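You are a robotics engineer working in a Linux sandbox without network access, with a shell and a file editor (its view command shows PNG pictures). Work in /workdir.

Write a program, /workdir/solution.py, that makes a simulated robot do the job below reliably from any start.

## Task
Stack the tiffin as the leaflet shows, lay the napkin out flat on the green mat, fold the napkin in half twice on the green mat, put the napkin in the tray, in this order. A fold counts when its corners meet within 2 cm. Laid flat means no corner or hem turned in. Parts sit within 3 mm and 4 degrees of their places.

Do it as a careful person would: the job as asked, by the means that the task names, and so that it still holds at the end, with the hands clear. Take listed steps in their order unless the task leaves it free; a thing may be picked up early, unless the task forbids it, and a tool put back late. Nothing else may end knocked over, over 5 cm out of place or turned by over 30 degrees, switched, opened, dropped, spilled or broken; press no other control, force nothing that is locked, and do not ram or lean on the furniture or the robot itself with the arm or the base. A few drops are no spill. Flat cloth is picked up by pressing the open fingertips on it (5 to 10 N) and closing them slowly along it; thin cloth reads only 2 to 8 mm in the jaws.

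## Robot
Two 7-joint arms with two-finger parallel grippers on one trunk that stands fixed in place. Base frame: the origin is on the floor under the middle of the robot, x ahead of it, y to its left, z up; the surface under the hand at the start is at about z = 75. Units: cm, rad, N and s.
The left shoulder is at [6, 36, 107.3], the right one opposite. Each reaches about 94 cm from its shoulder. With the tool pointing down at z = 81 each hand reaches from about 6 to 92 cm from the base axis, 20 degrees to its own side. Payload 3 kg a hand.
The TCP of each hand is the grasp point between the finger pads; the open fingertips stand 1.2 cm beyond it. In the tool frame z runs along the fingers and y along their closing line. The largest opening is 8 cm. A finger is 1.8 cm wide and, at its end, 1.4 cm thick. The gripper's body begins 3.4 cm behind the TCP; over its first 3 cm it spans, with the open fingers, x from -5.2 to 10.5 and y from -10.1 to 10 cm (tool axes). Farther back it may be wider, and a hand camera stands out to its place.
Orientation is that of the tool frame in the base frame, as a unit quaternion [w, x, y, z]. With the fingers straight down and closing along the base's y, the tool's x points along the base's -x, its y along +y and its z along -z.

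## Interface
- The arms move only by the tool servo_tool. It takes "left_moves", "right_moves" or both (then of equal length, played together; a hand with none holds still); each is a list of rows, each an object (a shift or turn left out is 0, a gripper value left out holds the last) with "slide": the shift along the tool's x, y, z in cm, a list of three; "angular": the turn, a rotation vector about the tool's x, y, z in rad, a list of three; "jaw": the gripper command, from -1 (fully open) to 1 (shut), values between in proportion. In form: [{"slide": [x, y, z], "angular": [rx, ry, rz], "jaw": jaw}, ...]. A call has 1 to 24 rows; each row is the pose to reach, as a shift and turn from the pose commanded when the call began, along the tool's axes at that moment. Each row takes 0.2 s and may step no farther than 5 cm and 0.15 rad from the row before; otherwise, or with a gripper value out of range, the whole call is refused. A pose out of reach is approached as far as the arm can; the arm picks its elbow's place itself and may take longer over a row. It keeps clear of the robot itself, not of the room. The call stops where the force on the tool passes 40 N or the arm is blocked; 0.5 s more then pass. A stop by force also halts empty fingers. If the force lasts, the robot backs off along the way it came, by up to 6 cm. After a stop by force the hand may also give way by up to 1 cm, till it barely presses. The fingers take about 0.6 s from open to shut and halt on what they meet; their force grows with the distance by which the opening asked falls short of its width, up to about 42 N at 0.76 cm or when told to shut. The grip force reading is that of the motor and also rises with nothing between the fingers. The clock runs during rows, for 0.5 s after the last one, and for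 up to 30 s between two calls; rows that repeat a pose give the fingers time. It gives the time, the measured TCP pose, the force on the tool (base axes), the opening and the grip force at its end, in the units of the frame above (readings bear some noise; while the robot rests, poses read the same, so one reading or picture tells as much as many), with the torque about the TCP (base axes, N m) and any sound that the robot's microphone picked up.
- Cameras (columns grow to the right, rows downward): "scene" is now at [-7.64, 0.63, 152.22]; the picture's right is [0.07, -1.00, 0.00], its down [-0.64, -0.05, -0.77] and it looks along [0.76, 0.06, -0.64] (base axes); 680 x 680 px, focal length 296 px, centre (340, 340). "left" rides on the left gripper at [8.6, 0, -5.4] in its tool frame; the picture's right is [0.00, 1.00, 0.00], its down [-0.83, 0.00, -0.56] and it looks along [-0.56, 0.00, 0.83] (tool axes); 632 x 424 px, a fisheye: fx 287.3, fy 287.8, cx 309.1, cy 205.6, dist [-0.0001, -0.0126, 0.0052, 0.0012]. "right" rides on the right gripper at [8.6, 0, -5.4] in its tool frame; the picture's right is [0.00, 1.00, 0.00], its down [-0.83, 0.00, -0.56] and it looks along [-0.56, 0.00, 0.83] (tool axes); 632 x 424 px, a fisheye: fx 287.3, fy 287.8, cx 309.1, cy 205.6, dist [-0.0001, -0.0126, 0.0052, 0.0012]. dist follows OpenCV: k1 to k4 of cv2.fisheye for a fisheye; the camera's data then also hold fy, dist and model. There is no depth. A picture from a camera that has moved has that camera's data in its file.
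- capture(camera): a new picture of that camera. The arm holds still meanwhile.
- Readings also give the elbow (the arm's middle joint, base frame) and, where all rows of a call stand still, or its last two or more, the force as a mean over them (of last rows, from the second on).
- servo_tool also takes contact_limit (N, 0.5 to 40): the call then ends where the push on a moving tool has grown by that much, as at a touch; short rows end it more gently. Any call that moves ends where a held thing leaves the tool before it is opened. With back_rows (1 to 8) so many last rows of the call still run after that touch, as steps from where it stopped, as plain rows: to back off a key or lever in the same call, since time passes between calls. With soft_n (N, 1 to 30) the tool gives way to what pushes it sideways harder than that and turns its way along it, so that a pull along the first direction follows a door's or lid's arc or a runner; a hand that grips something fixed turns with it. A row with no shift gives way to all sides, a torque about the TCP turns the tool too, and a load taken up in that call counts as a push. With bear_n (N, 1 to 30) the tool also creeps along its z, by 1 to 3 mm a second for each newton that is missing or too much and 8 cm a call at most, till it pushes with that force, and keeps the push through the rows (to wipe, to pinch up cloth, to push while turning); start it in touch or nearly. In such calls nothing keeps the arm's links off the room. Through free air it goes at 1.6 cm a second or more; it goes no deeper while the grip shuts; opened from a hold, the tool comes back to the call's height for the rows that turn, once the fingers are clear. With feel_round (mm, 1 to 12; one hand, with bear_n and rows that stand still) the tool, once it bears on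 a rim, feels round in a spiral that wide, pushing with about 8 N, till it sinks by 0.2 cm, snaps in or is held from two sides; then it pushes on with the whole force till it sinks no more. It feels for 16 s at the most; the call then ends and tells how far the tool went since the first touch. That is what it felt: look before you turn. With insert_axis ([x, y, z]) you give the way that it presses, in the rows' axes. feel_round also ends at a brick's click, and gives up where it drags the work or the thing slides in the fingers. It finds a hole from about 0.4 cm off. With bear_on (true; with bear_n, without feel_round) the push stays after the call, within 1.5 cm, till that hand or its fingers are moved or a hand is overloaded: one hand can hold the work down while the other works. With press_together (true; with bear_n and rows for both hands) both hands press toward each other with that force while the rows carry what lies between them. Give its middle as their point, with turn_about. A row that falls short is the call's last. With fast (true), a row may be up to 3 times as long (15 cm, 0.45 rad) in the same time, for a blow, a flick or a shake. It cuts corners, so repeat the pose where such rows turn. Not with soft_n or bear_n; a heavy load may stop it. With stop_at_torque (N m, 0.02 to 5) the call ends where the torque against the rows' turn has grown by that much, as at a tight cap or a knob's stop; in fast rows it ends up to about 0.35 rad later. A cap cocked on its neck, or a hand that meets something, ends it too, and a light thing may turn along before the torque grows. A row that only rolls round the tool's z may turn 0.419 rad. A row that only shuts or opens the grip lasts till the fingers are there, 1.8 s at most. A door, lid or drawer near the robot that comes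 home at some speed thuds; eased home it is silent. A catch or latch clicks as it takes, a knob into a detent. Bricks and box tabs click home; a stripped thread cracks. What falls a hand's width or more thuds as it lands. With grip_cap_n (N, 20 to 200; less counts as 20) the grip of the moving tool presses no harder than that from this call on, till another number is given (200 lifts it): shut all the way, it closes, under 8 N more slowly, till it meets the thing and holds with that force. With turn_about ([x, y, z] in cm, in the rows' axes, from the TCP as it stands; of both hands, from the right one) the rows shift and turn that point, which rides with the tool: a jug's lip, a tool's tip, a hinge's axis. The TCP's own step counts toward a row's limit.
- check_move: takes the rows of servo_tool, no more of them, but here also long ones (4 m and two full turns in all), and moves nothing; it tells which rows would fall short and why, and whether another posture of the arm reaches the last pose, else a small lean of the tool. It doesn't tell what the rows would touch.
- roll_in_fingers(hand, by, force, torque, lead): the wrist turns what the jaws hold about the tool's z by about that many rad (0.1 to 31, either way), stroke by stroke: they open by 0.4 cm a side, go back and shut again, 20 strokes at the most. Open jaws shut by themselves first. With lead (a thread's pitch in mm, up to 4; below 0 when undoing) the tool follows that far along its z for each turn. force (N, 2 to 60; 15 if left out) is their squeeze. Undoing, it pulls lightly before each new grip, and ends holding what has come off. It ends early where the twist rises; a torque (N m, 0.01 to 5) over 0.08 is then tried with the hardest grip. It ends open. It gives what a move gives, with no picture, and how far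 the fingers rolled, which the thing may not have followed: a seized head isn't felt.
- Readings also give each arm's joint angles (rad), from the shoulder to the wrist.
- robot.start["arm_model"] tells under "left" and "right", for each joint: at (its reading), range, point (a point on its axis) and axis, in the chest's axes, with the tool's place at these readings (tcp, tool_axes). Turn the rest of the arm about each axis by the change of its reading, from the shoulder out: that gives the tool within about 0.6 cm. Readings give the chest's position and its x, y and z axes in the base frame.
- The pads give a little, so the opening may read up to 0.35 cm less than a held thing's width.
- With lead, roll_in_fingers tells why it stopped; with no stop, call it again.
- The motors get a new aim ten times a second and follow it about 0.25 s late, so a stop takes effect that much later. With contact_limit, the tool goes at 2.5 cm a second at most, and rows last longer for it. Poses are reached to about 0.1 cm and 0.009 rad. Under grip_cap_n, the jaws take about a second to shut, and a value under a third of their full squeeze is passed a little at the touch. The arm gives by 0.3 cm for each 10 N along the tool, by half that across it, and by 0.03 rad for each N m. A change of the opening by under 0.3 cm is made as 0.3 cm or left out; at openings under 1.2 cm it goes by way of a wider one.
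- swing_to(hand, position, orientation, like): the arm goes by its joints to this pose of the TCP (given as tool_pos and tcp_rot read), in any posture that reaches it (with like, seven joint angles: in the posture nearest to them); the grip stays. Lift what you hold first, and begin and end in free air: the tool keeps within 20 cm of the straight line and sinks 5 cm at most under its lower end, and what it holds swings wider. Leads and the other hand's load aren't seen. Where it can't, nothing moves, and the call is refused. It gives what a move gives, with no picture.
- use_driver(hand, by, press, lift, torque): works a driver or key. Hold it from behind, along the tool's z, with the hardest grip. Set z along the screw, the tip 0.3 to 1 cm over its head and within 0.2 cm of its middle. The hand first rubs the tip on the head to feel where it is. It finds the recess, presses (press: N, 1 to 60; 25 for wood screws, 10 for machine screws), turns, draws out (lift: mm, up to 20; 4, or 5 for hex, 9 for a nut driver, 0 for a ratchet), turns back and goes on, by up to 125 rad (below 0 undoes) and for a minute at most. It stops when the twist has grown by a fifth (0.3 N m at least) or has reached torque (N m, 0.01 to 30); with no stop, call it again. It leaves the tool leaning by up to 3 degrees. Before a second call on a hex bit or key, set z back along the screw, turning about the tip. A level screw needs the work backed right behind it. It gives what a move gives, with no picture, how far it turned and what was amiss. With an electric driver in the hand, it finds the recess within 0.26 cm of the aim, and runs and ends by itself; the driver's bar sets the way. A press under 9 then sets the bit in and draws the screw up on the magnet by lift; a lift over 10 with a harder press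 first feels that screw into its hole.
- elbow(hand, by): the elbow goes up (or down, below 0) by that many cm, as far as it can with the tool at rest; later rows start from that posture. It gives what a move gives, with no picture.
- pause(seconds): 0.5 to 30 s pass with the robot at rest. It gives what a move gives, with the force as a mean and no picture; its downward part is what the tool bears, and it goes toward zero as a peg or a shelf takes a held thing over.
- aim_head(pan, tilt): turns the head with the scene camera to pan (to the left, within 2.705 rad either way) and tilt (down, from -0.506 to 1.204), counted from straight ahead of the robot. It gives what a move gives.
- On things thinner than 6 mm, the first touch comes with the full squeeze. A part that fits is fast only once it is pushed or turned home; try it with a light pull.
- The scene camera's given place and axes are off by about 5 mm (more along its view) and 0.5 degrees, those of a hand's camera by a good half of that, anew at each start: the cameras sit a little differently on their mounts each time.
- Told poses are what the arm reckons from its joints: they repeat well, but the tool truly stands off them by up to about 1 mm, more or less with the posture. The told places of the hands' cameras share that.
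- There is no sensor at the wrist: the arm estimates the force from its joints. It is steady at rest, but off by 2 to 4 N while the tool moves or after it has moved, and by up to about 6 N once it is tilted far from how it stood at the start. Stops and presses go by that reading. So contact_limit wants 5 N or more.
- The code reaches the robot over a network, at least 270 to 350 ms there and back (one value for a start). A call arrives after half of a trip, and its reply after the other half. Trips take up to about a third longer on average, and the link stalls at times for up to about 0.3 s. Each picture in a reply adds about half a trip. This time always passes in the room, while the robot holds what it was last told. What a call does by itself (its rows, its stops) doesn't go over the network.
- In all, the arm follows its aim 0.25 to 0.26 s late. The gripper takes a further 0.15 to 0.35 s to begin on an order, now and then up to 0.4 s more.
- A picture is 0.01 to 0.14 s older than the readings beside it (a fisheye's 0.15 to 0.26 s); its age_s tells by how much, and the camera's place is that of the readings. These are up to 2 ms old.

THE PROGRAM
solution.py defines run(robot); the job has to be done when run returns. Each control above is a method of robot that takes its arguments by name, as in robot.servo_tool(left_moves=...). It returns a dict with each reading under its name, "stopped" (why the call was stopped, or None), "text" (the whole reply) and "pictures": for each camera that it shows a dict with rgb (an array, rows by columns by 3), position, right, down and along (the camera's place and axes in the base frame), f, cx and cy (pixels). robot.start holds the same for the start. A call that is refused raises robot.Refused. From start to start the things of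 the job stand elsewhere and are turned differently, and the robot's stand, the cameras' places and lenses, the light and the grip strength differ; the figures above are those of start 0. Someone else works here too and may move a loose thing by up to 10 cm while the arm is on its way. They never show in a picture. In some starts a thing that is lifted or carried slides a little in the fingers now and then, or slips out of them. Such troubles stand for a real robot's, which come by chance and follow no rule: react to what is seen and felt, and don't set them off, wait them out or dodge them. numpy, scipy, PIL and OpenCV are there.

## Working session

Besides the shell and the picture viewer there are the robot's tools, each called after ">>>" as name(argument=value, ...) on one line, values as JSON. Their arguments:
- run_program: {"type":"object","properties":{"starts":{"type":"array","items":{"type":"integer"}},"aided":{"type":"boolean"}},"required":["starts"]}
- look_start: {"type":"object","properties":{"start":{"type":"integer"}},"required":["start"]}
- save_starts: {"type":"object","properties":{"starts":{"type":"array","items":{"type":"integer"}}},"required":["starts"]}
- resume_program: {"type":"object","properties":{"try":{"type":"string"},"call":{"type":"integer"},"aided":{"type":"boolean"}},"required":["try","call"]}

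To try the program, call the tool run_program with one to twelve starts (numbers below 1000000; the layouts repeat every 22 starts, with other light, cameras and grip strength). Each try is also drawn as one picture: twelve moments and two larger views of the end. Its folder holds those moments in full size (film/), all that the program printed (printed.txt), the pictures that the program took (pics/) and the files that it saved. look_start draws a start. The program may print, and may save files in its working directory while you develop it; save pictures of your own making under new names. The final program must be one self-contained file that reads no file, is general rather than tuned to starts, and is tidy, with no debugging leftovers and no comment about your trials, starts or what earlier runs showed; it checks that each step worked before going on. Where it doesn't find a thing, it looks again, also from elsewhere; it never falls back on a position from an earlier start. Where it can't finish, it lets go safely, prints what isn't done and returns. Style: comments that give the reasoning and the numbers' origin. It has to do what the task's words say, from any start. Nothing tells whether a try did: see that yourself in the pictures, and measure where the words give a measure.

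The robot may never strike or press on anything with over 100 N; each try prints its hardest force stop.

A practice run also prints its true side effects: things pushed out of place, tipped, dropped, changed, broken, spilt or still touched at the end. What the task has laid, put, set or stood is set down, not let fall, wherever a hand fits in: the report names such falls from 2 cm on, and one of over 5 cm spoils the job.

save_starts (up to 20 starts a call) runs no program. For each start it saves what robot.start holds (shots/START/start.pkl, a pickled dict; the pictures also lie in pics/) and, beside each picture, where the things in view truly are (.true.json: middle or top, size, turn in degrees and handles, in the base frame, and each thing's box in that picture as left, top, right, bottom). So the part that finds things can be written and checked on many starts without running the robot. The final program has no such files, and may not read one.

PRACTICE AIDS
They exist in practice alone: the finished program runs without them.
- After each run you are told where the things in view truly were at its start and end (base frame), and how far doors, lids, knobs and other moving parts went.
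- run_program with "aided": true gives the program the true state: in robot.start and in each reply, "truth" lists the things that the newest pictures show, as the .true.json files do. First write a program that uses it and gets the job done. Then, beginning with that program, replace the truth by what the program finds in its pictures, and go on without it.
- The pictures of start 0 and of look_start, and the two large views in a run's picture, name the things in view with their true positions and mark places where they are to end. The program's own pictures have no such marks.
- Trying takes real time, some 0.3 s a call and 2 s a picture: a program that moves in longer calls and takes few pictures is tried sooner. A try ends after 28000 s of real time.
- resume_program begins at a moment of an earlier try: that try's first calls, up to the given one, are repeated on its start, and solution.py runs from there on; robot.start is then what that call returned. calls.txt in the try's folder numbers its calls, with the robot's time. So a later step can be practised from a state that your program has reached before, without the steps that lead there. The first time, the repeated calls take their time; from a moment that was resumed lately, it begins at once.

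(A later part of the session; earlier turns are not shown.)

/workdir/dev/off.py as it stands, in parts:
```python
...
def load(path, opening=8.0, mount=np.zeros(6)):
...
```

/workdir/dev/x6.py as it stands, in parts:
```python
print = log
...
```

```bash
cd /workdir && cat src/h_napkin.py
```

```text
# ---------------------------------------------------------------- the napkin

class Napkin:
    """Lays the napkin flat, folds it twice and puts it in the tray. What goes wrong is begun anew."""

    def __init__(self, cell):
        self.cell, self.arms, self.fingers = cell, cell.arms, Fingers(cell)
        self.mat = cell.mat[:2]
        self.near_edge = self.mat[0] - cell.mat[3] / 2
        # The napkin's line on the mat: a little towards the arm that has to reach the farthest.
        self.lane = self.mat[1] - np.clip(0.8 + 0.08 * self.mat[1], 0.0, 2.5)
        self.place = None
        self.tray = None

    def finish(self):
        self.find_tray()
        for _ in range(4):
            flat = self.spread()
            strip = self.fold_across(flat)
            quarter = strip and self.fold_along(strip)
            if quarter and self.put_in_tray(quarter):
                return
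            self.fingers.put_down()
        raise GiveUp('the napkin does not stay folded')

    # ------------------------------------------------------------ looking

    def nearer(self, xy):
        return 'left' if xy[1] > 5 else 'right'

    def find_tray(self, hands=HANDS):
        places = ([self.tray[0]] if self.tray else []) + [self.mat + (-9, y) for y in (-33, -45, -22, 33)]
        for place in places:
            hand = self.nearer(place) if len(hands) > 1 else hands[0]
            self.tray = find_tray(self.cell.look(hand, place, 32, back=6), place)
            if self.tray is not None:
                rim = box_points((-10.2, 10.2), (-10.2, 10.2), (TRAY_RIM, TRAY_RIM), (15, 15, 1))
                rim = rim[np.abs(rim[:, :2]).max(1) > 10]
                self.cell.obstacles['tray'] = turned(rim, self.tray[1]) + lifted(self.tray[0], 0.0)
                return
        raise GiveUp('the tray is not to be seen')

    def look(self, z=CLOTH):
        """A sight of the whole napkin: where it was last, else anywhere on the table."""
        places = [self.place] * (self.place is not None) \
            + [self.mat + shift for shift in ((14, -34), (0, 0), (-22, 0), (-12, -36), (10, 34), (-22, 30))]
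        for place in places:
            hand = self.nearer(place)
            for turn in (0.0, 0.7, -0.7):
                sight = Sight(self.cell.look(hand, place, 32, turn - 0.7 * azimuth(hand, place), 7), place, z)
                if not sight.found:
                    break
                if sight.whole and dist(sight.centre, place) < 9:
                    self.place = sight.centre
                    return sight
                place = sight.centre
        raise GiveUp('the napkin is not to be seen')

    # ------------------------------------------------------------ laying it flat

    def spread(self):
        """Works on the napkin till it lies flat on the mat, and gives its square."""
        for _ in range(9):
            sight = self.look()
            if sight.area < 0.55 * NAPKIN ** 2:
                self.open_up(sight)
            else:
                sight, square = self.smooth(sight)
                if self.is_flat(square) and self.on_mat(square):
                    return square
                self.lay_out(sight, square)
            self.fingers.put_down()
        raise GiveUp('the napkin does not come to lie flat')

    def take_corner(self, sight):
        """Takes the likeliest corner in reach, by its looks and by how far it sticks out. Gives the hand, or None."""
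        tips = sorted(sight.tips(), key=lambda tip: -tip.likeness - 0.04 * dist(tip.place, sight.centre))
        for hand, tip in itertools.product(('right', 'left'), tips):
            if self.fingers.stance([hand], tip.out, lambda stance: [
                    by_pad(stance, tip.place - tip.out * 4.5, CLOTH, tip.out, 5.4)], 5.4):
                print('tip', hand, tip)
                return self.fingers.scoop([hand], tip.place, tip.out, 4.5)
        raise GiveUp('the napkin is out of reach')

    def trail(self):
        """Hangs the napkin from the right hand and trails it out from the mat towards that arm's shoulder."""
        arms, y = self.arms, self.mat[1] - 14.0
        end = np.array([max(self.near_edge - 13.0, 6.0 + math.sqrt(max(46.0 ** 2 - (y + 36.0) ** 2, 0.0))), y])
        yaw, way = 0.6, heading(0.6)
        self.place = end + way * 17.0
        here, start = arms.at['right'], within_reach('right', end + way * 34.0, TABLE + 37.0, yaw)
        return arms.go('right', within_reach('right', here[:2], TABLE + 20.0, here[3]),
                       within_reach('right', here[:2] + 0.2 * (start[:2] - here[:2]), start[2], here[3]),
                       start, start, start, step=3.5) \
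            and arms.go('right', within_reach('right', end + way * 31.0, TABLE + 27.0, yaw),
                        pose(end + way * 15.0, TABLE + 12.0, yaw), pose(end, TABLE + 3.8, yaw), step=2.5) \
            and arms.holds('right')

    def take_second(self, hand, least=-1.0, most=40.0):
        """Takes a second corner, at least this likely to be one, while the other hand holds the first."""
        holder = self.arms.at[OTHER[hand]]
        sight = Sight(self.cell.look(hand, self.place + ((0, 8) if hand == 'left' else (-2, -13)), 31, -0.5 * azimuth(hand, self.place), 7), self.place)
        tips = sight.tips() if sight.found else []
        print('tips', sight.area, [(dist(t.place, holder[:2]), t.likeness) for t in tips])
        # The next corner along a hem is about 24 from the holder's fingers.
        for tip in sorted(tips, key=lambda tip: 0.05 * abs(dist(tip.place, holder[:2]) - 24.0) - tip.likeness):
            line = unit(tip.place - holder[:2])
            if tip.likeness < least or not 0.2 < bearing(line * SIDE[hand]) < 2.0 or not 19.0 < dist(tip.place, holder[:2]) < most:
                continue
            out = across(line) * np.sign(across(line) @ (tip.place - sight.centre))
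            edge, back = (edge_in_lane(sight.border, tip.place - line * 2.4, way, 0.5) for way in (out, -out))
            span = np.clip(dist(edge, back) - 1.2, 3.0, 4.5)
            upright = paired(hand, edge - out * span, CLOTH, out, span + 0.9)
            aside = by_pad(pose((0, 0), 0, upright[3], line * -0.25), edge - out * span, CLOTH, out, span + 0.9)
            for p in (upright, aside):
                if apart(p, holder) and reaches(hand, p) and self.cell.clearance(p, span + 0.9) > 0.3:
                    print('second', tip, p, span)
                    return self.fingers.gather({hand: p}, span + 0.9, {hand: -out})
        return False

    def open_up(self, sight):
        """Opens a crumpled napkin.

        Trailed by one corner it shows a second, mostly the opposite one. Stretched between these it
        lies down as a triangle, whose apex is a neighbour of both.
        """
        if self.take_corner(sight) == 'right' and self.trail() and self.take_second('left'):
            ends = self.lay_by_two(self.mat[0] + 5.5, NAPKIN - 4.5)
            if ends:
                self.release({'right': ends['right']}, 3.0)
                # The left hand holds on, turned and leaning so as to leave room at the apex.
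                self.arms.go('left', shifted(self.arms.at['left'], AHEAD * 3.0, MAT + 3.0),
                             pose(ends['left'] + AHEAD * 3.5, MAT + 3.0, 1.1, heading(1.1) * -0.12), step=1.5)
                if self.take_second('right', 0.6, 28.0):
                    self.release(self.lay_by_two(self.mat[0] + 7.0, NAPKIN - 4.5, START % 4 < 2), 4.3)

    def lay_by_two(self, x, hang, shake=False):
        """Stretches what the hands hold and lays it towards the leaflet, till they are at x. Gives {hand: place}."""
        left = np.array([x, self.mat[1] + 10.0])        # the left hand's body then just passes the tiffin
        span = min(self.fingers.hang_up(left - AHEAD * (hang + 5.0), hang + 3.0), 26.0)
        self.place = np.array([x - 9.0, self.mat[1] - 1.5])
        if shake:
            self.shake()
        return self.lay_pair({'left': left, 'right': left - LEFT * span}, hang)

    def lay_pair(self, ends, hang):
        laid = self.fingers.lay(lambda back, height, pitch: {
            hand: paired(hand, end - AHEAD * back, MAT + height, AHEAD, 0.0, 0.33 * pitch) for hand, end in ends.items()}, hang)
        return ends if laid else {}

    def release(self, ends, run):
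        if ends:
            self.fingers.sweep(lambda ahead, height, opening: {
                hand: paired(hand, end + AHEAD * ahead, MAT + height, AHEAD, opening, 0.35) for hand, end in ends.items()}, run, 3.5)

    def lay_out(self, sight, square):
        """Takes a near side by both its ends, lets the napkin hang and lays it on the mat, other side up."""
        for k in sorted(range(4), key=lambda k: square.gaps.reshape(4, -1)[k].sum()):
            line = unit(square.corners[k] - square.corners[(k + 1) % 4])
            out, middle = across(line), square.on_side(k, 0.5)
            if not 0.3 < bearing(line) < 2.0:
                continue
            offsets = sight.border - middle
            band = offsets[offsets @ out > (offsets @ out).max() - 8.0] @ line
            edges = {hand: edge_in_lane(sight.border, middle + line * end, out)
                     for hand, end in (('left', band.max() - 2.5), ('right', band.min() + 2.5))}
            poses = {hand: paired(hand, edge - out * 6.2, CLOTH, out, 7.1) for hand, edge in edges.items()}
            held = 6.2 + np.mean([(middle - edge) @ out for edge in edges.values()])
            print('lay_out', k, edges, held, [self.cell.clearance(p, 7.1) for p in poses.values()])
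            if apart(*poses.values()) and all(self.cell.clearance(p, 7.1) > 0.3 and stretch(hand, p) < 70.5 for hand, p in poses.items()):
                if self.fingers.gather(poses, 7.1, {hand: -out for hand in HANDS}):
                    self.release(self.lay_by_two(self.near_edge + 0.3 + NAPKIN - held, NAPKIN - held), 4.7)
                return
        self.open_up(sight)

    def draw_home(self, sight):
        """Pinches the near hem at both ends, lets the napkin hang and lays it on the mat from the far side."""
        span, poses, held = 5.0, {}, {}
        corners = {hand: sight.border[np.argmax(sight.border @ (-1, SIDE[hand]))] for hand in HANDS}
        line = unit(corners['left'] - corners['right'])
        out = across(line)
        for hand, corner in corners.items():
            edge = edge_in_lane(sight.border, corner - line * SIDE[hand] * 2.2, out)
            # Astride the mat's edge, the outer pad would hang in the air.
            held[hand] = span + max(1.7, (self.near_edge + 0.8 - edge[0]) * (edge[0] > self.near_edge - 1.7 - span - 1.0))
            poses[hand] = paired(hand, edge - out * held[hand], CLOTH, out, span)
        print('draw_home', corners, held)
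        if not self.fingers.gather(poses, span, {hand: -out for hand in HANDS}):
            return
        hang, left = NAPKIN + 1.2 - min(held.values()), np.array([self.near_edge + 8.0, self.mat[1] + 10.0])
        apart_by = self.fingers.hang_up(left, hang + 4.0, NAPKIN - 4.2)
        if SHAKE:
            self.shake()
        ends = {hand: np.array([self.near_edge + 0.6 + held[hand], left[1] - apart_by * (hand == 'right')]) for hand in HANDS}
        self.place = self.mat + (-1.0, -1.5)

        def poses_at(back, height, pitch):
            low = {hand: paired(hand, end + AHEAD * back, MAT + height, -AHEAD, 0.0, 0.3 * pitch) for hand, end in ends.items()}
            return low if height < 6 else {hand: within_reach(hand, p[:2], p[2], p[3]) for hand, p in low.items()}

        # The hem hangs 2.5 below the fingertips. They come down on it last, going back a little, so that it slides outwards.
        if self.fingers.lay(poses_at, hang, 2.5, ((-0.8, 3.6, 1.0), (-0.6, 1.8, 1.0), (0.0, 0.9, 0.0))):
            self.fingers.open_pinch(span + 0.5, {hand: LEFT * SIDE[hand] * 0.12 - AHEAD for hand in HANDS})

    def shake(self):
        self.arms.go('right', shifted(self.arms.at['right'], LEFT * 1.2))
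        self.arms.play({hand: [(shifted(self.arms.at[hand], AHEAD * dx), None) for dx in (4, 4, -6, -6, 7, 7, -6, -6, 7, 7, 0, 0, 0, 0, 0, 0)]
                        for hand in HANDS}, fast=True)

    def on_mat(self, quad):
        return np.all(np.abs(turned(lifted(quad.corners - self.mat, 0.0), -self.cell.mat[2])[:, :2]) < self.cell.mat[3:] / 2 + 0.3)

    @staticmethod
    def is_flat(square):
        return square.gaps.max() < 1.0 and square.excess < 1.0 and square.fit > 0.9

    def smooth(self, sight):
        """Strokes turned-in corners and hems out, as long as that helps. Those turned under it can't get at."""
        square = Square(sight)
        for turn in range(6):
            print('square', sight.area, square.fit, square.excess, square.gaps.reshape(4, -1).max(1), square.gaps.sum())
            done = []
            for k in np.argsort(-square.gaps)[:np.sum(square.gaps >= 1.0)]:
                foot, gap = square.feet[k], square.gaps[k]
                if len(done) < 4 and all(dist(foot, other) > 7.0 for other in done):
                    out = heading(nearest_turn(bearing(square.corners[0] - square.corners[1]), bearing(square.hems[k] - foot), PI / 4))
                    for way in (heading(bearing(out) + aside) for aside in (0.0, 0.35, -0.35, 0.7, -0.7)):
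                        if k < 15 and turn % 2 == 0:
                            # The near hem has been held: the pleat of that lies 1.6 to 5.6 inside it.
                            stroked = self.fingers.stroke(foot - way * 5.6, way, 4.0, min(4.7 + gap, 8.0))
                        else:
                            # A flap reaches as far inside the fold as the hem is missing outside it.
                            stroked = self.fingers.stroke(foot - out * gap - way * max(2.4, 8.3 - 2 * gap), way, 0.0, 8.0, SKIM)
                        if stroked:
                            print('stroke', k, gap, foot, way)
                            done.append(foot)
                            break
            if not done:
                break
            before, sight = square.gaps.sum(), self.look()
            square = Square(sight)
            if square.gaps.sum() > 0.88 * before and turn > 0:
                break
        print('square', sight.area, square.fit, square.excess, square.gaps.reshape(4, -1).max(1), square.gaps.sum())
        return sight, square

    # ------------------------------------------------------------ folding

    def fold_across(self, flat):
        """Pinches the middle line up at both its ends and lays the hanging halves down together."""
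        spots = {'left': flat.on_side(3, 0.5), 'right': flat.on_side(1, 0.5)}
        line = unit(spots['left'] - spots['right'])
        way, span = -across(line), dist(*spots.values()) - 4.6
        poses = {hand: paired(hand, spot - line * SIDE[hand] * 2.3 - way * 3.0, CLOTH, way, 6.0) for hand, spot in spots.items()}
        if not self.fingers.gather(poses, 6.0, {hand: np.zeros(2) for hand in HANDS}):
            return None
        ends = {hand: np.array([self.mat[0] + 9.0, self.lane + SIDE[hand] * span / 2]) for hand in HANDS}
        self.place = np.array([self.mat[0] + 4.5, self.lane])
        if not self.lay_pair(ends, NAPKIN / 2 - 3.0):
            return None
        self.release(ends, 1.0)
        strip = Quad(self.look(CLOTH + 0.3).border)
        print('strip', strip.corners.ravel(), strip.lengths, strip.gaps, strip.excess)
        return strip if strip.lengths[1::2].max() < 15.0 and strip.lengths[::2].min() > 25.0 else None

    def fold_along(self, strip):
        """Turns one half of the strip over like a page, and irons out the hem that was held."""
        fingers, arms = self.fingers, self.arms
        hand = 'left' if strip.centre[1] > 0 else 'right'
        start, end = (strip.on_side(k, 0.5) for k in ((3, 1) if hand == 'left' else (1, 3)))
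        way = unit(end - start)
        source, target = start + way * 6.2, end - way * 7.2

        def poses(stance):
            return [by_pad(stance, source, CLOTH, -way, 7.1), by_pad(stance, target + way * 4.0, MAT + 1.8, way, 4.5, 0.35)]

        plan = fingers.stance([hand], way, poses, 7.1)
        print('fold_along', plan)
        if plan is None or not fingers.gather({hand: poses(plan[1])[0]}, 7.1, {hand: way}):
            return None
        path = [by_pad(plan[1], source + (target - source) * share, MAT + height, way, 0.0, 0.33 * pitch)
                for share, height, pitch in ((0.03, 2, 0), (0.25, 7, 0.2), (0.65, 7, 0.8), (0.92, 3.5, 1), (1, 2, 1))]
        if not (arms.go(hand, *path, step=1.5) and arms.holds(hand)):
            return None
        fingers.sweep(lambda ahead, height, opening: {
            hand: by_pad(plan[1], target + way * ahead, MAT + 0.4 + height, way, opening, 0.35)}, 4.0)
        self.place = end - way * 7.0
        for back in (10.3, 6.8):
            self.look(CLOTH + 0.6)
            for aside in (-3.4, 3.4):
                fingers.stroke(end - way * back + AHEAD * aside, way, 0.0, 8.0, SKIM, CLOTH + 0.4)
        quarter = Quad(self.look(CLOTH + 0.6).border)
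        print('quarter', quarter.corners.ravel(), quarter.lengths, quarter.gaps, quarter.excess)
        quarter.spine = 3 if hand == 'left' else 1
        return quarter

    def put_in_tray(self, quarter):
        """Carries the folded napkin by its last fold, which holds all four layers."""
        fingers = self.fingers
        self.find_tray()
        middle, turn = self.tray
        edge, out = quarter.on_side(quarter.spine, 0.5), quarter.out[quarter.spine]
        hands = sorted(HANDS, key=lambda hand: max(dist(SHOULDER[hand][:2], xy) for xy in (edge, middle)))
        hand = fingers.scoop(hands[:1], edge, out, 4.5, CLOTH + 0.4)
        if hand is None:
            return False
        self.cell.picture(hand)
        # Of the tray's four directions, the one in which the arm is the least stretched.
        plans = []
        for change in nearest_turn(turn - bearing(out), 0, PI / 2) + np.arange(-2, 3) * PI / 2:
            way = heading(bearing(out) + change)

            def poses(stance):
                return [by_pad(stance, middle - way * 8.0, TRAY_FLOOR + 14, way),
                        by_pad(stance, middle + way * 4.0, TRAY_FLOOR + 1.5, way, 3.5, 0.2)]

            stance = leaning(hand, self.arms.at[hand][3] + change, poses, 0.2)
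            plans.append((not all(reaches(hand, p) for p in poses(stance)), abs(change), change, stance))
        _, _, change, stance = min(plans, key=lambda plan: plan[:3])
        way = heading(bearing(out) + change)
        end = middle + way * 3.0
        self.place = middle
        if not fingers.lay(lambda back, height, pitch: {
                hand: by_pad(stance, end - way * back, TRAY_FLOOR + 0.4 + height + 1.0 * (pitch == 0), way, 0.0, 0.2 * pitch)}, 9.5, 1.5):
            return False
        self.cell.picture(hand)
        fingers.sweep(lambda ahead, height, opening: {
            hand: by_pad(stance, end + way * ahead, TRAY_FLOOR + 0.4 + height, way, opening, 0.2)}, 1.0, 3.5)
        laid = Quad(self.look(TRAY_FLOOR + 0.8).border)
        print('laid', laid.corners.ravel(), laid.lengths, laid.gaps, laid.excess)
        return True
```

```bash
cd /workdir && cat src/b_camera.py src/c_find.py
```

```text
# ---------------------------------------------------------------- cameras

CAMERA = np.array([8.6, 0.0, -5.4])     # a hand's camera in its tool frame
CAMERA_TILT = math.atan2(0.56, 0.83)    # it looks this far across the fingers


def stretch(hand, p):
    """Distance from shoulder to wrist, which is 71.9 for a straight arm.

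    By the arm model the wrist lies 21 cm behind the TCP and 8.8 cm off the tool's axis.
    """
    fingers = tool_axes(p)[:, 2]
    d = p[:3] - 21.0 * fingers - SHOULDER[hand]
    along = d @ fingers
    return math.hypot(along, math.sqrt(max(d @ d - along ** 2, 0.0)) - 8.8)


def azimuth(hand, xy):
    return bearing(np.asarray(xy)[:2] - SHOULDER[hand][:2])


def view_pose(hand, target, height, turn=0.0, back=0.0):
    """A pose with the camera `height` over the table and `back` short of the target, or as near as it gets.

    The fingers hide what lies over 15 degrees ahead of the camera's axis, so it aims 10 degrees beyond.
    """
    yaw = azimuth(hand, target) + turn
    for back in np.arange(back, 45.0):
        p = pose((0, 0), 0, yaw, heading(yaw) * (math.atan2(back, height) + 0.17 - CAMERA_TILT))
        p[:3] = np.r_[target[:2] - back * heading(yaw), TABLE + height] - tool_axes(p) @ CAMERA
        if stretch(hand, p) < 69.5:
            break
    return p


class Plan:
    """A grid over a part of the table: rows run along x, columns along y."""

    def __init__(self, centre, half, cell):
        self.cell = cell
        self.origin = np.asarray(centre, float)[:2] - half
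        x, y = (np.arange(0, 2 * h + cell, cell) for h in np.broadcast_to(half, 2))
        self.xy = self.origin + np.stack(np.meshgrid(x, y, indexing='ij'), -1)

    def at(self, z):
        return lifted(self.xy, z)

    def outline(self, mask):
        """The border of the largest patch in a mask, anticlockwise, and its area."""
        borders = cv2.findContours(mask.astype(np.uint8), cv2.RETR_EXTERNAL, cv2.CHAIN_APPROX_NONE)[0]
        if not borders:
            return np.zeros((0, 2)), 0.0
        border = max(borders, key=cv2.contourArea)
        return self.origin + border[:, 0, ::-1] * self.cell, cv2.contourArea(border) * self.cell ** 2

    def read(self, layer, xy):
        return lookup(layer.astype(np.float32), ((np.asarray(xy) - self.origin) / self.cell)[..., ::-1])


def lifted(xy, z):
    xy = np.asarray(xy, float)
    return np.concatenate([xy, np.broadcast_to(z, xy.shape[:-1])[..., None]], -1)


def lookup(image, uv):
    """The image between its pixels; 0 outside it."""
    flat = np.asarray(uv, np.float32).reshape(-1, 2)
    # OpenCV takes maps of under 32768 rows only.
    rows = np.vstack([flat, np.zeros((-len(flat) % 256, 2), np.float32)]).reshape(-1, 256, 2)
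    values = cv2.remap(image, rows, None, cv2.INTER_LINEAR).reshape(-1, *image.shape[2:])
    return values[:len(flat)].reshape(np.shape(uv)[:-1] + image.shape[2:])


def box_points(x, y, z, count=(3, 3, 3)):
    return np.array(list(itertools.product(*(np.linspace(*span, n) for span, n in zip((x, y, z), count)))))


def finger_boxes(opening):
    """Points of the two fingertips and of the knuckles behind them, in the tool frame."""
    y = opening / 2
    return [box_points(*box) * [1, side, 1] for side in (1, -1)
            for box in (((-1, 1), (y, y + 1.6), (-1.2, 1.3)), ((-1.3, 1.3), (y, y + 3.6), (-3.4, -0.9)))]


class Picture:
    """A picture from a hand's camera; `mount` is that camera's shift and turn from its told place."""

    def __init__(self, data, hand_pose, opening, mount):
        self.data, self.hand_pose = data, hand_pose
        self.rgb = np.asarray(data['rgb'], np.float32)
        self.tensors = {}
        self.set_mount(mount)
        # Usable: inside the lens's circle, and neither behind the fingers nor behind the gripper's body.
        self.free = cv2.circle(np.zeros(self.rgb.shape[:2], np.float32), (int(data['cx']), int(data['cy'])),
                               int(1.03 * data['f']), 1, -1)
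        body = [box_points((-3, 3), (y, y + 2), (-7, -3.4)) for y in range(-10, 10, 2)]
        for part in finger_boxes(opening) + body:
            self.hide(hand_pose[:3] + part @ tool_axes(hand_pose).T)

    def hide(self, points):
        """Marks what lies behind the body with these corners as unseen, with a margin of 6 pixels."""
        hull = cv2.convexHull(self.project(points).astype(np.int32))
        cv2.fillConvexPoly(self.free, hull, 0)
        cv2.polylines(self.free, [hull], True, 0, 12)

    def set_mount(self, mount):
        told = np.array([self.data[k] for k in ('right', 'down', 'along')], float).T
        self.position = self.data['position'] + told @ mount[:3]
        self.axes = told @ Rotation.from_rotvec(mount[3:]).as_matrix()

    def project(self, points):
        local = (points - self.position) @ self.axes
        radius = np.hypot(local[..., 0], local[..., 1]) + 1e-9
        angle = np.arctan2(radius, local[..., 2])
        bent = angle * (1 + sum(k * angle ** (2 * i + 2) for i, k in enumerate(self.data['dist'])))
        return (local[..., :2] * (bent / radius)[..., None] * [self.data['f'], self.data['fy']]
                + [self.data['cx'], self.data['cy']])

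    def on_level(self, uv, z):
        """Where the rays through these pixels meet the height z."""
        flat = (uv - [self.data['cx'], self.data['cy']]) / [self.data['f'], self.data['fy']]
        bent = angle = np.linalg.norm(flat, axis=-1, keepdims=True) + 1e-9
        for _ in range(5):
            angle = bent / (1 + sum(k * angle ** (2 * i + 2) for i, k in enumerate(self.data['dist'])))
        rays = np.concatenate([flat * np.sin(angle) / bent, np.cos(angle)], -1) @ self.axes.T
        return self.position[:2] + rays[..., :2] * (z - self.position[2]) / rays[..., 2:]

    def colours(self, points):
        return lookup(self.rgb, self.project(points))

    def sees(self, points):
        return lookup(self.free, self.project(points)) > 0.99

    def edge_fit(self, points, ahead, blur):
        """How well the picture's edges run along a curve (-1 to 1 at each point), and where it is seen.

        `ahead` are points a little farther along the curve. Strong edges count little more than faint
        ones, for steel shows against the steel table as anything from black to pure glare.
        """
        if blur not in self.tensors:
            smooth = cv2.GaussianBlur(self.rgb, (0, 0), 0.8)
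            gx, gy = (cv2.Sobel(smooth, cv2.CV_32F, *order) / 8 for order in ((1, 0), (0, 1)))
            tensor = np.dstack([(gx * gx).mean(-1), (gx * gy).mean(-1), (gy * gy).mean(-1)])
            trace = tensor[..., 0] + tensor[..., 2]
            level = cv2.GaussianBlur(trace, (0, 0), 3.0 + blur) + trace + 4.0    # 4: the grain, squared
            self.tensors[blur] = cv2.GaussianBlur(tensor / level[..., None], (0, 0), blur)
        uv = self.project(points)
        way = self.project(ahead) - uv
        tx, ty = np.moveaxis(way / (np.linalg.norm(way, axis=-1, keepdims=True) + 1e-9), -1, 0)
        xx, xy, yy = np.moveaxis(lookup(self.tensors[blur], uv), -1, 0)
        return (xx - yy) * (ty * ty - tx * tx) - 4 * xy * tx * ty, lookup(self.free, uv) > 0.99


def greenness(rgb):
    return (rgb[..., 1] - np.maximum(rgb[..., 0], rgb[..., 2])) / (rgb[..., 1] + 10)


def rough_mat(picture):
    """The mat as (x, y, turn, length, width), or None."""
    plan = Plan((65, 0), (35, 70), 0.4)
    green = (greenness(picture.colours(plan.at(MAT))) > 0.1) & picture.sees(plan.at(MAT))
    border, area = plan.outline(ndimage.binary_opening(green, iterations=2))
    if area < 600:      # it has to take a napkin of 750 square cm
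        return None
    centre, turn, size = bounding_box(border)
    return np.r_[centre, turn, size]


def bounding_box(points):
    """Centre, turn (within 45 degrees of the base's axes) and size of the smallest box round the points."""
    turn = nearest_turn(math.radians(cv2.minAreaRect(points.astype(np.float32))[2]), 0, PI / 2)
    axes = np.array([heading(turn), across(heading(turn))])
    low, high = (points @ axes.T).min(0), (points @ axes.T).max(0)
    return (low + high) / 2 @ axes, turn, high - low


def mat_edge_pixels(picture, mat):
    """For each of the mat's four sides, the pixels where its green gives way to the table."""
    found = []
    steps = np.linspace(-1.2, 1.2, 49)
    for side in range(4):
        out = heading(mat[2] + side * PI / 2)
        spots = mat[:2] + out * mat[3 + side % 2] / 2 \
            + np.linspace(-0.46, 0.46, 40)[:, None] * across(out) * mat[4 - side % 2]
        lines = lifted(spots[:, None] + steps[:, None] * out, MAT)
        pixels = []
        for spot, rgb, seen in zip(spots, picture.colours(lines), picture.sees(lines).all(1)):
            green = rgb[:, 1] - (rgb[:, 0] + rgb[:, 2]) / 2     # near 0 on any grey, be it glare or shadow
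            edge = np.argmax(green < green[:6].mean() / 2)
            if seen and greenness(rgb[:6]).min() > 0.08 and 6 <= edge <= 42 and green[edge - 6] > green[edge + 6] + 8:
                share = (green[edge - 6:edge + 7] - green[edge + 6]) / (green[edge - 6] - green[edge + 6])
                offset = steps[edge - 6] + 0.05 * (np.clip(share, 0, 1).sum() - 0.5)
                pixels.append(picture.project(lifted(spot + out * offset, MAT)))
        found.append(np.reshape(pixels, (-1, 2)))
    return found


def calibrate(views, mat):
    """Fits the mat and the two cameras' mounts to the mat's edges in {hand: [picture, ...]}.

    Returns the mat, {hand: mount} and the share of the edge points that fit within 1.5 mm.
    """
    mount_error = np.repeat([0.3, 0.006], 3)    # given with the task

    def set_mounts(values):
        mounts = dict(zip(HANDS, values[5:].reshape(2, 6) * mount_error))
        for hand in views:
            for picture in views[hand]:
                picture.set_mount(mounts[hand])
        return mounts

    def misfit(values):
        set_mounts(values)
        errors = [(picture.on_level(pixels, MAT) - values[:2]) @ heading(values[2] + side * PI / 2)
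                  - values[3 + side % 2] / 2 for picture, sides in edges for side, pixels in enumerate(sides)]
        return np.concatenate(errors + [0.08 * values[5:]])

    values = np.r_[mat, np.zeros(12)]
    for scale in (0.3, 0.08, 0.05):
        edges = [(picture, mat_edge_pixels(picture, values[:5])) for hand in views for picture in views[hand]]
        values = optimize.least_squares(misfit, values, loss='soft_l1', f_scale=scale).x
    errors = misfit(values)[:-12]
    return values[:5], set_mounts(values), np.sum(np.abs(errors) < 0.15) / max(len(errors), 300)


# ---------------------------------------------------------------- finding things by their edges

def circle(radius, z, count=32):
    """A wire is an array of [points, points a little farther along it]."""
    angles = np.linspace(0, 2 * PI, count, endpoint=False) + np.array([[0.0], [0.02]])
    return lifted(radius * np.stack([np.cos(angles), np.sin(angles)], -1), z)


def line(start, end, count=8):
    points = np.linspace(start, end, count)
    return np.array([points, points + 0.1 * unit(points[-1] - points[0])])


def joined(*wires):
    return np.concatenate(wires, axis=1)


def turned(points, angle):
    return points @ Rotation.from_rotvec([0.0, 0.0, angle]).as_matrix().T


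def wire_fit(pictures, wire, places, blur):
    """Mean edge fit of the wire at each of the places; what no picture shows counts as no edge."""
    points, ahead = (np.asarray(places)[..., None, :] + part for part in wire)
    fits, seen = np.array([picture.edge_fit(points, ahead, blur) for picture in pictures]).swapaxes(0, 1)
    return (fits * seen).sum((0, -1)) / np.maximum(seen.sum((0, -1)), 0.7 * wire.shape[1] * math.sqrt(len(pictures)))


def best_places(pictures, wire, centre, half, count=1, z=TABLE):
    """The places within `half` of the centre where the wire fits best, as [(fit, xy), ...]."""
    xy = Plan(centre, half, 0.3).xy
    fit = np.array([wire_fit(pictures, wire, lifted(row, z), 2.0) for row in xy])
    peaks = np.argwhere(fit == ndimage.maximum_filter(fit, 11))
    found = []
    for peak in peaks[np.argsort(-fit[tuple(peaks.T)])[:count]]:
        near = Plan(xy[tuple(peak)], 0.35, 0.05).xy.reshape(-1, 2)
        close = wire_fit(pictures, wire, lifted(near, z), 0.8)
        found.append((close.max(), near[close.argmax()]))
    return sorted(found, key=lambda place: -place[0])


def fit_turning(pictures, wire, xy):
    """(fit, xy, turn) of a wire that stands on the table near xy, turned any way."""
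    turns = np.arange(-PI, PI, 0.03)
    fits = [wire_fit(pictures, turned(wire, turn), lifted(xy, TABLE), 2.0) for turn in turns]
    values = np.r_[xy, turns[np.argmax(fits)]]
    best = optimize.minimize(lambda v: -wire_fit(pictures, turned(wire, v[2]), lifted(v[:2], TABLE), 0.8), values,
                             method='Nelder-Mead', options={'initial_simplex': values + np.eye(4, 3) * [0.2, 0.2, 0.03]})
    return -best.fun, best.x[:2], best.x[2]


def fit_in_hand(picture, wire):
    """(fit, slide, swing) of a held wire, given from the TCP: it can only move in the plane of the pads."""
    x, y, z = tool_axes(picture.hand_pose).T
    slides = box_points((-0.9, 0.9), (0, 0), (-0.8, 1.6), count=(19, 1, 25)) @ np.array([x, y, z])
    swings = np.linspace(-0.4, 0.4, 33)
    fits = np.array([wire_fit([picture], wire @ Rotation.from_rotvec(y * swing).as_matrix().T,
                              picture.hand_pose[:3] + slides, 1.5) for swing in swings])
    swing, slide = np.unravel_index(fits.argmax(), fits.shape)
    return fits.max(), slides[slide], swings[swing]


def colour_at(pictures, xy, radius, z):
    """The usual colour on a level circle, over all the pictures that show it."""
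    points = circle(radius, z)[0] + lifted(xy, 0.0)
    colours = np.concatenate([picture.colours(points)[picture.sees(points)] for picture in pictures])
    return np.median(colours, 0) + 1 if len(colours) else np.ones(3)
```

```bash
cd /workdir && cat dev/dbg.py dev/x6.py dev/x7.py dev/y2.py dev/short.sh dev/seq.py dev/last2.py dev/mont.py; ls; ls runs 2>/dev/null | tail -15; nproc
```

```text
# ======== dev only
np.set_printoptions(suppress=True, linewidth=200)
def _r(x):
    if isinstance(x, (np.ndarray, np.floating, float)): return np.round(x, 2)
    if isinstance(x, dict): return {k: _r(v) for k, v in x.items()}
    if isinstance(x, (tuple, list)): return '(' + ' '.join(str(_r(v)) for v in x) + ')'
    return x
def run(robot):
    import traceback
    try:
        main(robot)
    except GiveUp as e:
        log('GIVEUP', e)
    except Exception:
        log('CRASH', traceback.format_exc()[-900:])
def log(*a):
    with open('log.txt', 'a') as f:
        f.write(' '.join(str(_r(x)) for x in a).replace('array', '') + '\n')

_note = Arms.note
def note(self, r):
    extra = [l for l in r['text'].split('\n') if not l.startswith(('left_', 'right_', 'time_s', 'chest', 'head', 'taken', 'left joints', 'right joints', 'truth', 'stops so far'))]
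    if extra and r.get('stopped') is not None and 'changed by as much' not in r['stopped'] or (extra and not r.get('stopped') and hasattr(self, 'reply')):
        log('   !!', r.get('time_s'), str(extra)[:300])
    return _note(self, r)
Arms.note = note

def truth(r, name, key='centre'):
    for t in r.get('truth', []):
        if t['name'] == name and key in t:
            return t

def nap(a, cam, tag=''):
    r = a.robot.capture(camera=cam)
    t = truth(r, 'napkin')
    if t:
        c = np.array(t['own_corners'])
        log('   NAP', tag, t['own_corners'], 'open', t['lies_open'], 'top', t['top_z'], 'sides', np.round(np.linalg.norm(c - np.roll(c, -1, 0), axis=1), 1))
        return c
    log('   NAP', tag, 'not seen')

def say(a, tag, hands=HANDS):
    r = a.reply
    for h in hands:
        log(tag, h, 't', r['time_s'], a.at[h], 'F', r[h + '_wrist_force'], 'w', r[h + '_gripper_width'], 'q7', r[h + '_joint angles'][6], (r['stopped'] or '')[:20])
print = log
VARIANT = 0
NPIC = [0]
def picture(self, hand):
    r = self.arms.robot.capture(camera=hand); NPIC[0] += 1
    t = truth(r, 'napkin')
    if t and self.mat is not None:
        c = np.array(t['own_corners'])
        log('  pic%d' % NPIC[0], hand[0], 't%d' % self.arms.reply['time_s'], ' '.join('%.1f,%.1f,%.1f' % (p[0], p[1], p[2] - 75.2) for p in c), 'open', t['lies_open'], 'top %.1f' % (t['top_z'] - 75.2), 'sides', np.round(np.linalg.norm(c - np.roll(c, -1, 0), axis=1), 1), 'max %.1f' % np.linalg.norm(c[:, None] - c, axis=-1).max())
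    return Picture(r['pictures'][hand], self.arms.at[hand], self.arms.width(hand), self.mounts[hand])
Cell.picture = picture
def traced(cls, name):
    f = getattr(cls, name)
    def g(self, *a, **k):
        if cls is Napkin: log('>', name)
        r = f(self, *a, **k)
        if cls is not Napkin: log('   .', name, r, [round(self.arms.width(h), 2) for h in HANDS])
        return r
    setattr(cls, name, g)
for n in ('open_up', 'lay_out', 'fold_across', 'fold_along', 'put_in_tray'): traced(Napkin, n)
for n in ('gather', 'lay'): traced(Fingers, n)
def fake_tiffin(cell):
    t = Tiffin(cell); t.axis = cell.mat[:2] + (-8.5, 24.5); t.bail = 0.0; t.count = 4; t.note_obstacles()
def main(robot):
    cell = Cell(robot)
    cell.survey()
    log('mat', cell.mat)
    fake_tiffin(cell)
    n = Napkin(cell)
    n.find_tray()
    flat = n.spread()
    strip = n.fold_across(flat)
    quarter = strip and n.fold_along(strip)
    quarter and n.put_in_tray(quarter)
import os, re
LIMIT = 215
SHAKE = False
_look = Napkin.look
def look(self, *a, **k):
    s = _look(self, *a, **k)
    if self.arms.reply['time_s'] > LIMIT: raise GiveUp('time')
    return s
Napkin.look = look
_ou = Napkin.open_up
def open_up(self, sight):
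    if self.arms.reply['time_s'] > LIMIT - 10: raise GiveUp('time')
    return _ou(self, sight)
Napkin.open_up = open_up
def quick(robot):
    """the cell from the truth, without the survey"""
    global START, SHAKE
    m = re.search(r'start(\d+)', os.getcwd()); START = int(m[1]) if m else 0
    SHAKE = START % 2 == 1
    cell = Cell(robot)
    dy = {1: -10, 19: 20, **{k: 10 for k in (6, 7, 9, 11, 12, 16, 18, 20)}}.get(START % 22, 0)
    cell.mat = np.array([66.55, 2.5 + dy, 0.0, 32.4, 34.8])
    leaflet = box_points((0, 0), (-23, 23), (0, 27), count=(1, 24, 14))
    leaflet[:, 0] = cell.mat[3] / 2 + 0.4 + 0.6 * leaflet[:, 2]
    cell.obstacles['leaflet'] = leaflet + lifted(cell.mat[:2], TABLE)
    fake_tiffin(cell)
    n = Napkin(cell)
    return cell, n
def main(robot):
    cell, n = quick(robot)
    n.find_tray()
    n.spread()
    log('FLAT', cell.arms.reply['time_s'])
LIMIT = 300
def main(robot):
    cell, n = quick(robot)
    n.find_tray()
    for _ in range(4):
        s = n.look()
        if s.area < 0.55 * NAPKIN ** 2:
            if cell.arms.reply['time_s'] > 30: break
            n.open_up(s)
        else:
            if cell.arms.reply['time_s'] > 230: break
            n.draw_home(s); n.fingers.put_down()
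            s = n.look()
            if Square(s).fit > 0.8:
                n.smooth(s); break
        n.fingers.put_down()
#!/bin/bash
# usage: short.sh RUN starts...
R=$1; shift
for s in "$@"; do echo "== $s"; grep -v "^mat\|pic1[01] " /workdir/runs/${R}_start$s/log.txt | python3 -c "
import sys,re
for l in sys.stdin:
    l=re.sub(r'(\d\.\d\d)\d+',r'\1',l); l=l.replace('np.float64','').replace('Tip(place=','').replace('likeness=','L').replace(' out=','')
    l=re.sub(r' +',' ',l); l=re.sub(r' top .* sides','',l); l=l.replace('(the readings are from after the stop)','').replace('; the commanded pose is now the measured one','').replace('out of reach, approached as far as the arm can','OOR')
    print(l.rstrip()[:170])"; done
import sys; sys.path.insert(0,'/workdir/dev')
from off import *
run=sys.argv[1]; n=int(sys.argv[2]); px=float(sys.argv[3]); skip=int(sys.argv[4]); rows=[]
for r in sys.argv[5:]:
    ims=[]; last=None
    for f,C in list(naps('%s_start%s'%(run,r)).items())[skip:]:
        if C[:,2].max()>8: continue
        P=load(f); S=Sight(P,C[:,:2].mean(0))
        if not S.found or S.area<100: continue
        im=draw_tips(S,P,C,'%s %s'%(r,f[-13:-9]),px=px,half=20)
        if last is not None and np.abs(last-C).max()<0.3: ims.pop()
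        ims.append(im); last=C
    ims=ims[:n]; rows+=ims+[ims[0]*0]*(n-len(ims))
sheet('/workdir/v/a.png',rows,int(os.environ.get('COLS',n)))
# usage: last2.py RUN n px starts... : the last n distinct states of each start
import sys; sys.path.insert(0,'/workdir/dev')
from off import *
run=sys.argv[1]; n=int(sys.argv[2]); px=float(sys.argv[3]); rows=[]
for r in sys.argv[4:]:
    ims=[]; last=None
    for f,C in naps('%s_start%s'%(run,r)).items():
        if C[:,2].max()>8: continue
        if last is not None and np.abs(last-C).max()<0.15: ims.pop()
        ims.append((f,C)); last=C
    out=[]
    for f,C in ims[-n:]:
        P=load(f); S=Sight(P,C[:,:2].mean(0))
        out.append(draw_square(S,P,C,'%s %s'%(r,f[-13:-9]),px=px,half=17) if S.area>400 and os.environ.get('SQ') else draw_tips(S,P,C,'%s %s'%(r,f[-13:-9]),px=px,half=float(os.environ.get('HALF',18))))
    rows+=out+[out[0]*0]*(n-len(out))
sheet('/workdir/v/a.png',rows,int(os.environ.get('COLS',n)))
import sys
from PIL import Image, ImageDraw
out=sys.argv[1]; cols=int(sys.argv[2]); sc=float(sys.argv[3]); fs=sys.argv[4:]
ims=[]
for f in fs:
    im=Image.open(f).convert('RGB')
    if f.endswith(('left.png','right.png')): im=im.rotate(180)
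    im=im.resize((int(im.width*sc),int(im.height*sc)),Image.LANCZOS)
    ImageDraw.Draw(im).text((3,3),'/'.join(f.split('/')[-3:]),fill=(255,255,0))
    ims.append(im)
w=max(i.width for i in ims);h=max(i.height for i in ims)
W=Image.new('RGB',(w*cols,h*((len(ims)+cols-1)//cols)))
for k,i in enumerate(ims): W.paste(i,((k%cols)*w,(k//cols)*h))
W.save(out)
dev
pics
runs
shots
solution.py
src
start0
v
056_start8
057_start0
058_start2
059_start0
059_start1
059_start14
059_start15
059_start19
059_start2
059_start4
059_start5
059_start6
059_start7
059_start8
059_start9
2
```

```bash
cd /workdir && ls runs/059_start0 runs/059_start0/pics | head -60; tail -25 runs/059_start0/calls.txt | cut -c1-150; dev/short.sh 059 0 2 6; python3 -c "
import json,glob
f=sorted(glob.glob('shots/0/pics/*scene*.true.json'))[0]
for t in json.load(open(f)):
    if 'napkin' in str(t.get('name')): print(t)
"
```

```text
runs/059_start0:
calls.txt
film
film.png
log.txt
pics
printed.txt
solution.py

runs/059_start0/pics:
000_left.json
000_left.png
000_right.json
000_right.png
000_scene.json
000_scene.png
004_right.json
004_right.png
006_right.json
006_right.png
020_left.json
020_left.png
045_right.json
045_right.png
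077_right.json
077_right.png
101_right.json
101_right.png
112_right.json
112_right.png
122_right.json
122_right.png
68 193.4 s servo_tool
69 198.3 s servo_tool
70 200.6 s servo_tool
71 204.8 s servo_tool
72 209.3 s servo_tool
73 214.4 s servo_tool
74 214.7 s capture
75 219.2 s servo_tool
76 221.6 s servo_tool
77 223.8 s servo_tool
78 225.2 s servo_tool
79 227.8 s servo_tool
80 229.7 s servo_tool
81 231.2 s servo_tool
82 234.2 s servo_tool
83 234.6 s capture
84 238.8 s servo_tool
85 241.2 s servo_tool
86 243.3 s servo_tool
87 244.8 s servo_tool
88 249.4 s servo_tool
89 251.3 s servo_tool
90 252.8 s servo_tool
91 255.2 s servo_tool
92 255.6 s capture
== 0
 pic1 r t5 83.0,-24.0,0.1 88.5,-30.8,-0.1 91.6,-40.3,-0.1 76.8,-33.1,-0.1 open 0.26 [ 8.7 10. 16.5 11. ] max 18.4
 pic2 r t8 83.0,-24.0,0.1 88.5,-30.8,-0.1 91.6,-40.3,-0.1 76.8,-33.1,-0.1 open 0.26 [ 8.7 10. 16.5 11. ] max 18.4
> open_up
tip right ([ 83.16 -24.25] [-0.78 0.63] 0.76)
 . gather True (8.0 0.22)
 pic3 l t39 47.4,-10.6,4.7 49.0,-1.3,0.1 65.6,2.7,0.1 52.1,-0.8,0.0 open 0.3 [10.5 17.1 13.9 11.8] max 23.0
tips 177.7 ((1.62 0.0) (19.37 0.86) (24.75 0.37) (15.16 0.26) (10.98 0.29) (3.33 0.67))
second ([65.08 2.85] [0.68 0.73] 0.37) [62.91 1.75 76.55 0.62 0. 0. ] 3.0
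 . gather True (0.19 0.22)
tight 22.36 26.75 (1.6 -2.6 -1.6) (0.6 1.2 1.0)
 . lay True (0.19 0.22)
 pic4 r t90 76.1,-9.3,4.2 64.2,-6.4,1.6 76.5,15.0,2.1 57.5,-4.0,0.1 open 0.44 [12.5 24.7 26.9 19.8] max 26.9
tips 289.48 ((23.34 0.0) (9.36 0.0) (2.69 0.0) (24.21 0.82))
second ([57.8 -3.98] [-1. -0.05] 0.82) [60.3 -3.14 76.55 0.75 0. 0. ] 4.5
 . gather True (0.19 0.22)
tight 22.09 22.92 (-0.7 -2.3 -2.7) (0.0 1.3 0.3)
 . lay True (0.19 0.22)
 pic5 r t156 51.1,-11.5,0.4 56.5,14.8,0.2 76.8,14.5,0.1 75.2,-11.7,0.7 open 0.78 [26.8 20.3 26.3 24.1] max 36.6
draw_home {'left': ([56.68, 14.62]), 'right': ([ 51.42, -11.12])} {'left': (6.7), 'right': (6.7)}
 . gather True (0.19 0.19)
tight 22.02 23.0 (2.4 -2.3 -2.2) (-0.5 -0.2 1.3)
 . lay True (0.15 0.19)
 pic6 r t214 52.5,-12.8,0.3 50.6,14.6,0.1 78.0,16.1,0.8 77.2,-11.0,1.4 open 0.97 [27.5 27.4 27.1 24.8] max 38.5
square 689.44 0.93 0.25 [1.36 1.24 0.78 0.37] 24.11
stroke 13 1.36 [ 52.68 -11.12] [-0.73 0.69]
 pic7 r t234 51.1,-11.7,0.3 50.6,14.6,0.1 78.0,16.1,0.8 77.2,-11.0,1.4 open 0.97 [26.3 27.4 27.1 26.1] max 38.7
square 690.02 0.95 0.08 [0.99 1.01 0.8 0.38] 21.62
stroke 15 1.01 [ 53. -11.32] [ 0.03 -1. ]
 pic8 r t255 51.1,-11.8,0.2 50.7,14.5,0.1 78.0,16.1,0.8 77.2,-11.0,1.4 open 0.97 [26.3 27.4 27.1 26.1] max 38.8
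square 688.02 0.95 0.06 [0.91 0.72 0.79 0.47] 20.78
== 2
 pic1 r t5 83.0,-24.0,0.1 88.5,-30.8,-0.1 91.6,-40.3,-0.1 76.8,-33.1,-0.1 open 0.26 [ 8.7 10. 16.5 11. ] max 18.4
 pic2 r t7 83.0,-24.0,0.1 88.5,-30.8,-0.1 91.6,-40.3,-0.1 76.8,-33.1,-0.1 open 0.26 [ 8.7 10. 16.5 11. ] max 18.4
> open_up
tip right ([ 82.83 -24.59] [-0.8 0.61] 0.8)
 . gather True (8.0 0.23)
 pic3 l t38 44.3,-11.6,2.7 61.1,2.9,1.1 75.3,2.4,0.1 59.6,0.8,1.2 open 0.49 [22.2 14.2 15.8 19.8] max 34.1
tips 340.31 ((0.5 0.61) (17.68 0.0) (27.89 0.0) (33.12 0.89) (23.64 0.26))
second ([74.95 2.23] [0.9 0.44] 0.89) [73.21 0.25 76.55 0.42 0. 0. ] 3.89
 . gather True (0.2 0.22)
tight 30.9 30.92 (2.8 -1.8 -0.2) (0.3 0.1 -0.1)
 . lay True (0.2 0.22)
 pic4 r t84 71.9,-16.6,1.6 55.0,-0.8,0.1 76.7,14.9,2.2 57.6,-0.9,0.1 open 0.45 [23.2 26.9 24.9 21.3] max 31.9
tips 301.87 ((24.68 0.87) (31.67 0.0) (8.63 0.75) (2.4 0.54))
second ([55.05 -1.25] [-1. -0.01] 0.87) [57.59 -0.72 76.55 0.59 0. 0. ] 4.5
 . gather True (0.2 1.01)
tight 22.41 23.22 (0.9 -4.6 -0.8) (0.5 4.5 -1.1)
 . lay True (0.2 0.24)
 pic5 r t140 50.5,-10.7,0.1 75.2,-11.9,1.4 76.3,14.1,0.4 55.0,15.0,0.1 open 0.82 [24.8 26. 21.3 26.1] max 35.8
draw_home {'left': ([54.8, 14.5]), 'right': ([ 50.55, -10.75])} {'left': (6.7), 'right': (6.7)}
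 . gather True (0.18 0.19)
tight 21.38 21.79 (0.4 -2.2 0.4) (-1.0 2.6 0.2)
 . lay True (0.18 0.19)
 pic6 r t198 50.6,-11.3,0.1 75.9,-10.9,1.6 77.8,16.1,1.0 51.4,15.1,0.1 open 0.95 [25.3 27.1 26.4 26.4] max 38.6
square 684.62 0.94 0.26 [0.99 1.21 0.87 0.46] 21.39
stroke 18 1.21 [ 57.05 -10.12] [-0.03 -1. ]
 pic7 r t219 50.8,-11.0,0.1 75.9,-10.9,1.5 77.8,16.1,1.0 51.4,15.1,0.1 open 0.94 [25.1 27.1 26.4 26.1] max 38.3
square 686.73 0.97 0.23 [0.93 0.74 0.9 0.44] 16.64
square 686.73 0.97 0.23 [0.93 0.74 0.9 0.44] 16.64
== 6
 pic1 r t5 83.0,-14.0,0.1 88.5,-20.8,-0.1 91.6,-30.3,-0.1 76.8,-23.1,-0.1 open 0.26 [ 8.7 10. 16.5 11. ] max 18.4
 pic2 r t8 83.0,-14.0,0.1 88.5,-20.8,-0.1 91.6,-30.3,-0.1 76.8,-23.1,-0.1 open 0.26 [ 8.7 10. 16.5 11. ] max 18.4
> open_up
tip right ([ 83.39 -14.28] [-0.79 0.61] 0.76)
 . gather True (8.01 0.4)
 pic3 l t38 38.5,-0.6,3.1 40.9,9.7,1.9 59.4,9.9,0.1 43.7,9.0,-0.1 open 0.42 [10.6 18.6 15.7 11.4] max 23.6
tips 284.95 ((4.08 0.0) (6.03 0.04) (20.79 0.79) (24.2 0.92) (12.51 0.38))
second ([58.88 9.35] [0.82 0.58] 0.92) [56.59 8.56 76.55 0.46 0. 0. ] 4.5
 . gather True (0.24 0.22)
tight 21.96 27.87 (-0.5 -2.8 -1.1) (0.3 3.1 1.0)
 . lay True (0.24 0.22)
 pic4 r t88 75.6,-10.3,-0.1 62.0,2.9,0.1 76.9,24.9,2.6 56.8,6.9,0.1 open 0.5 [19. 26.7 27.1 25.5] max 35.3
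tips 339.97 ((24.21 0.85) (32.37 0.55) (29.16 0.52) (8.39 0.89) (4.49 0.0))
second ([57.18 6.75] [-1. 0.01] 0.85) [59.74 7.45 76.55 0.71 0. 0. ] 4.5
 . gather True (0.24 0.22)
tight 22.02 23.55 (0.5 -0.7 -0.3) (0.8 0.8 -0.2)
 . lay True (0.24 0.22)
 pic5 l t144 53.0,-2.3,1.3 58.3,21.8,0.1 75.8,23.0,2.4 75.7,-2.6,1.4 open 0.75 [24.7 17.7 25.6 22.7] max 34.1
draw_home {'left': ([57.92, 21.75]), 'right': ([52.05, -2.38])} {'left': (6.7), 'right': (6.7)}
 . gather True (0.2 0.84)
tight 20.41 22.93 (1.0 -0.9 -1.2) (0.1 0.4 0.9)
 . lay True (0.2 0.29)
 pic6 l t204 53.2,-1.8,2.2 50.9,24.3,0.1 78.1,25.2,1.0 75.8,-1.4,1.6 open 0.95 [26.3 27.2 26.7 22.6] max 36.7
square 723.65 0.95 0.17 [1.58 1.96 1.81 0.54] 25.98
stroke 14 1.96 [52.55 -2.88] [-1. -0.01]
stroke 29 1.81 [76.68 -0.88] [1. 0.01]
stroke 10 1.26 [51.92 4.75] [-1. -0.01]
 pic7 l t258 51.4,-2.3,1.1 50.9,24.2,0.1 78.1,25.0,1.0 76.9,-2.0,1.6 open 0.95 [26.5 27.2 27. 25.5] max 38.2
square 736.46 1.0 0.17 [0.78 0.64 0.45 0.59] 15.35
square 736.46 1.0 0.17 [0.78 0.64 0.45 0.59] 15.35Traceback (most recent call last):
  File "<string>", line 5, in <module>
    if 'napkin' in str(t.get('name')): print(t)
                       ^^^^^
AttributeError: 'str' object has no attribute 'get'
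```

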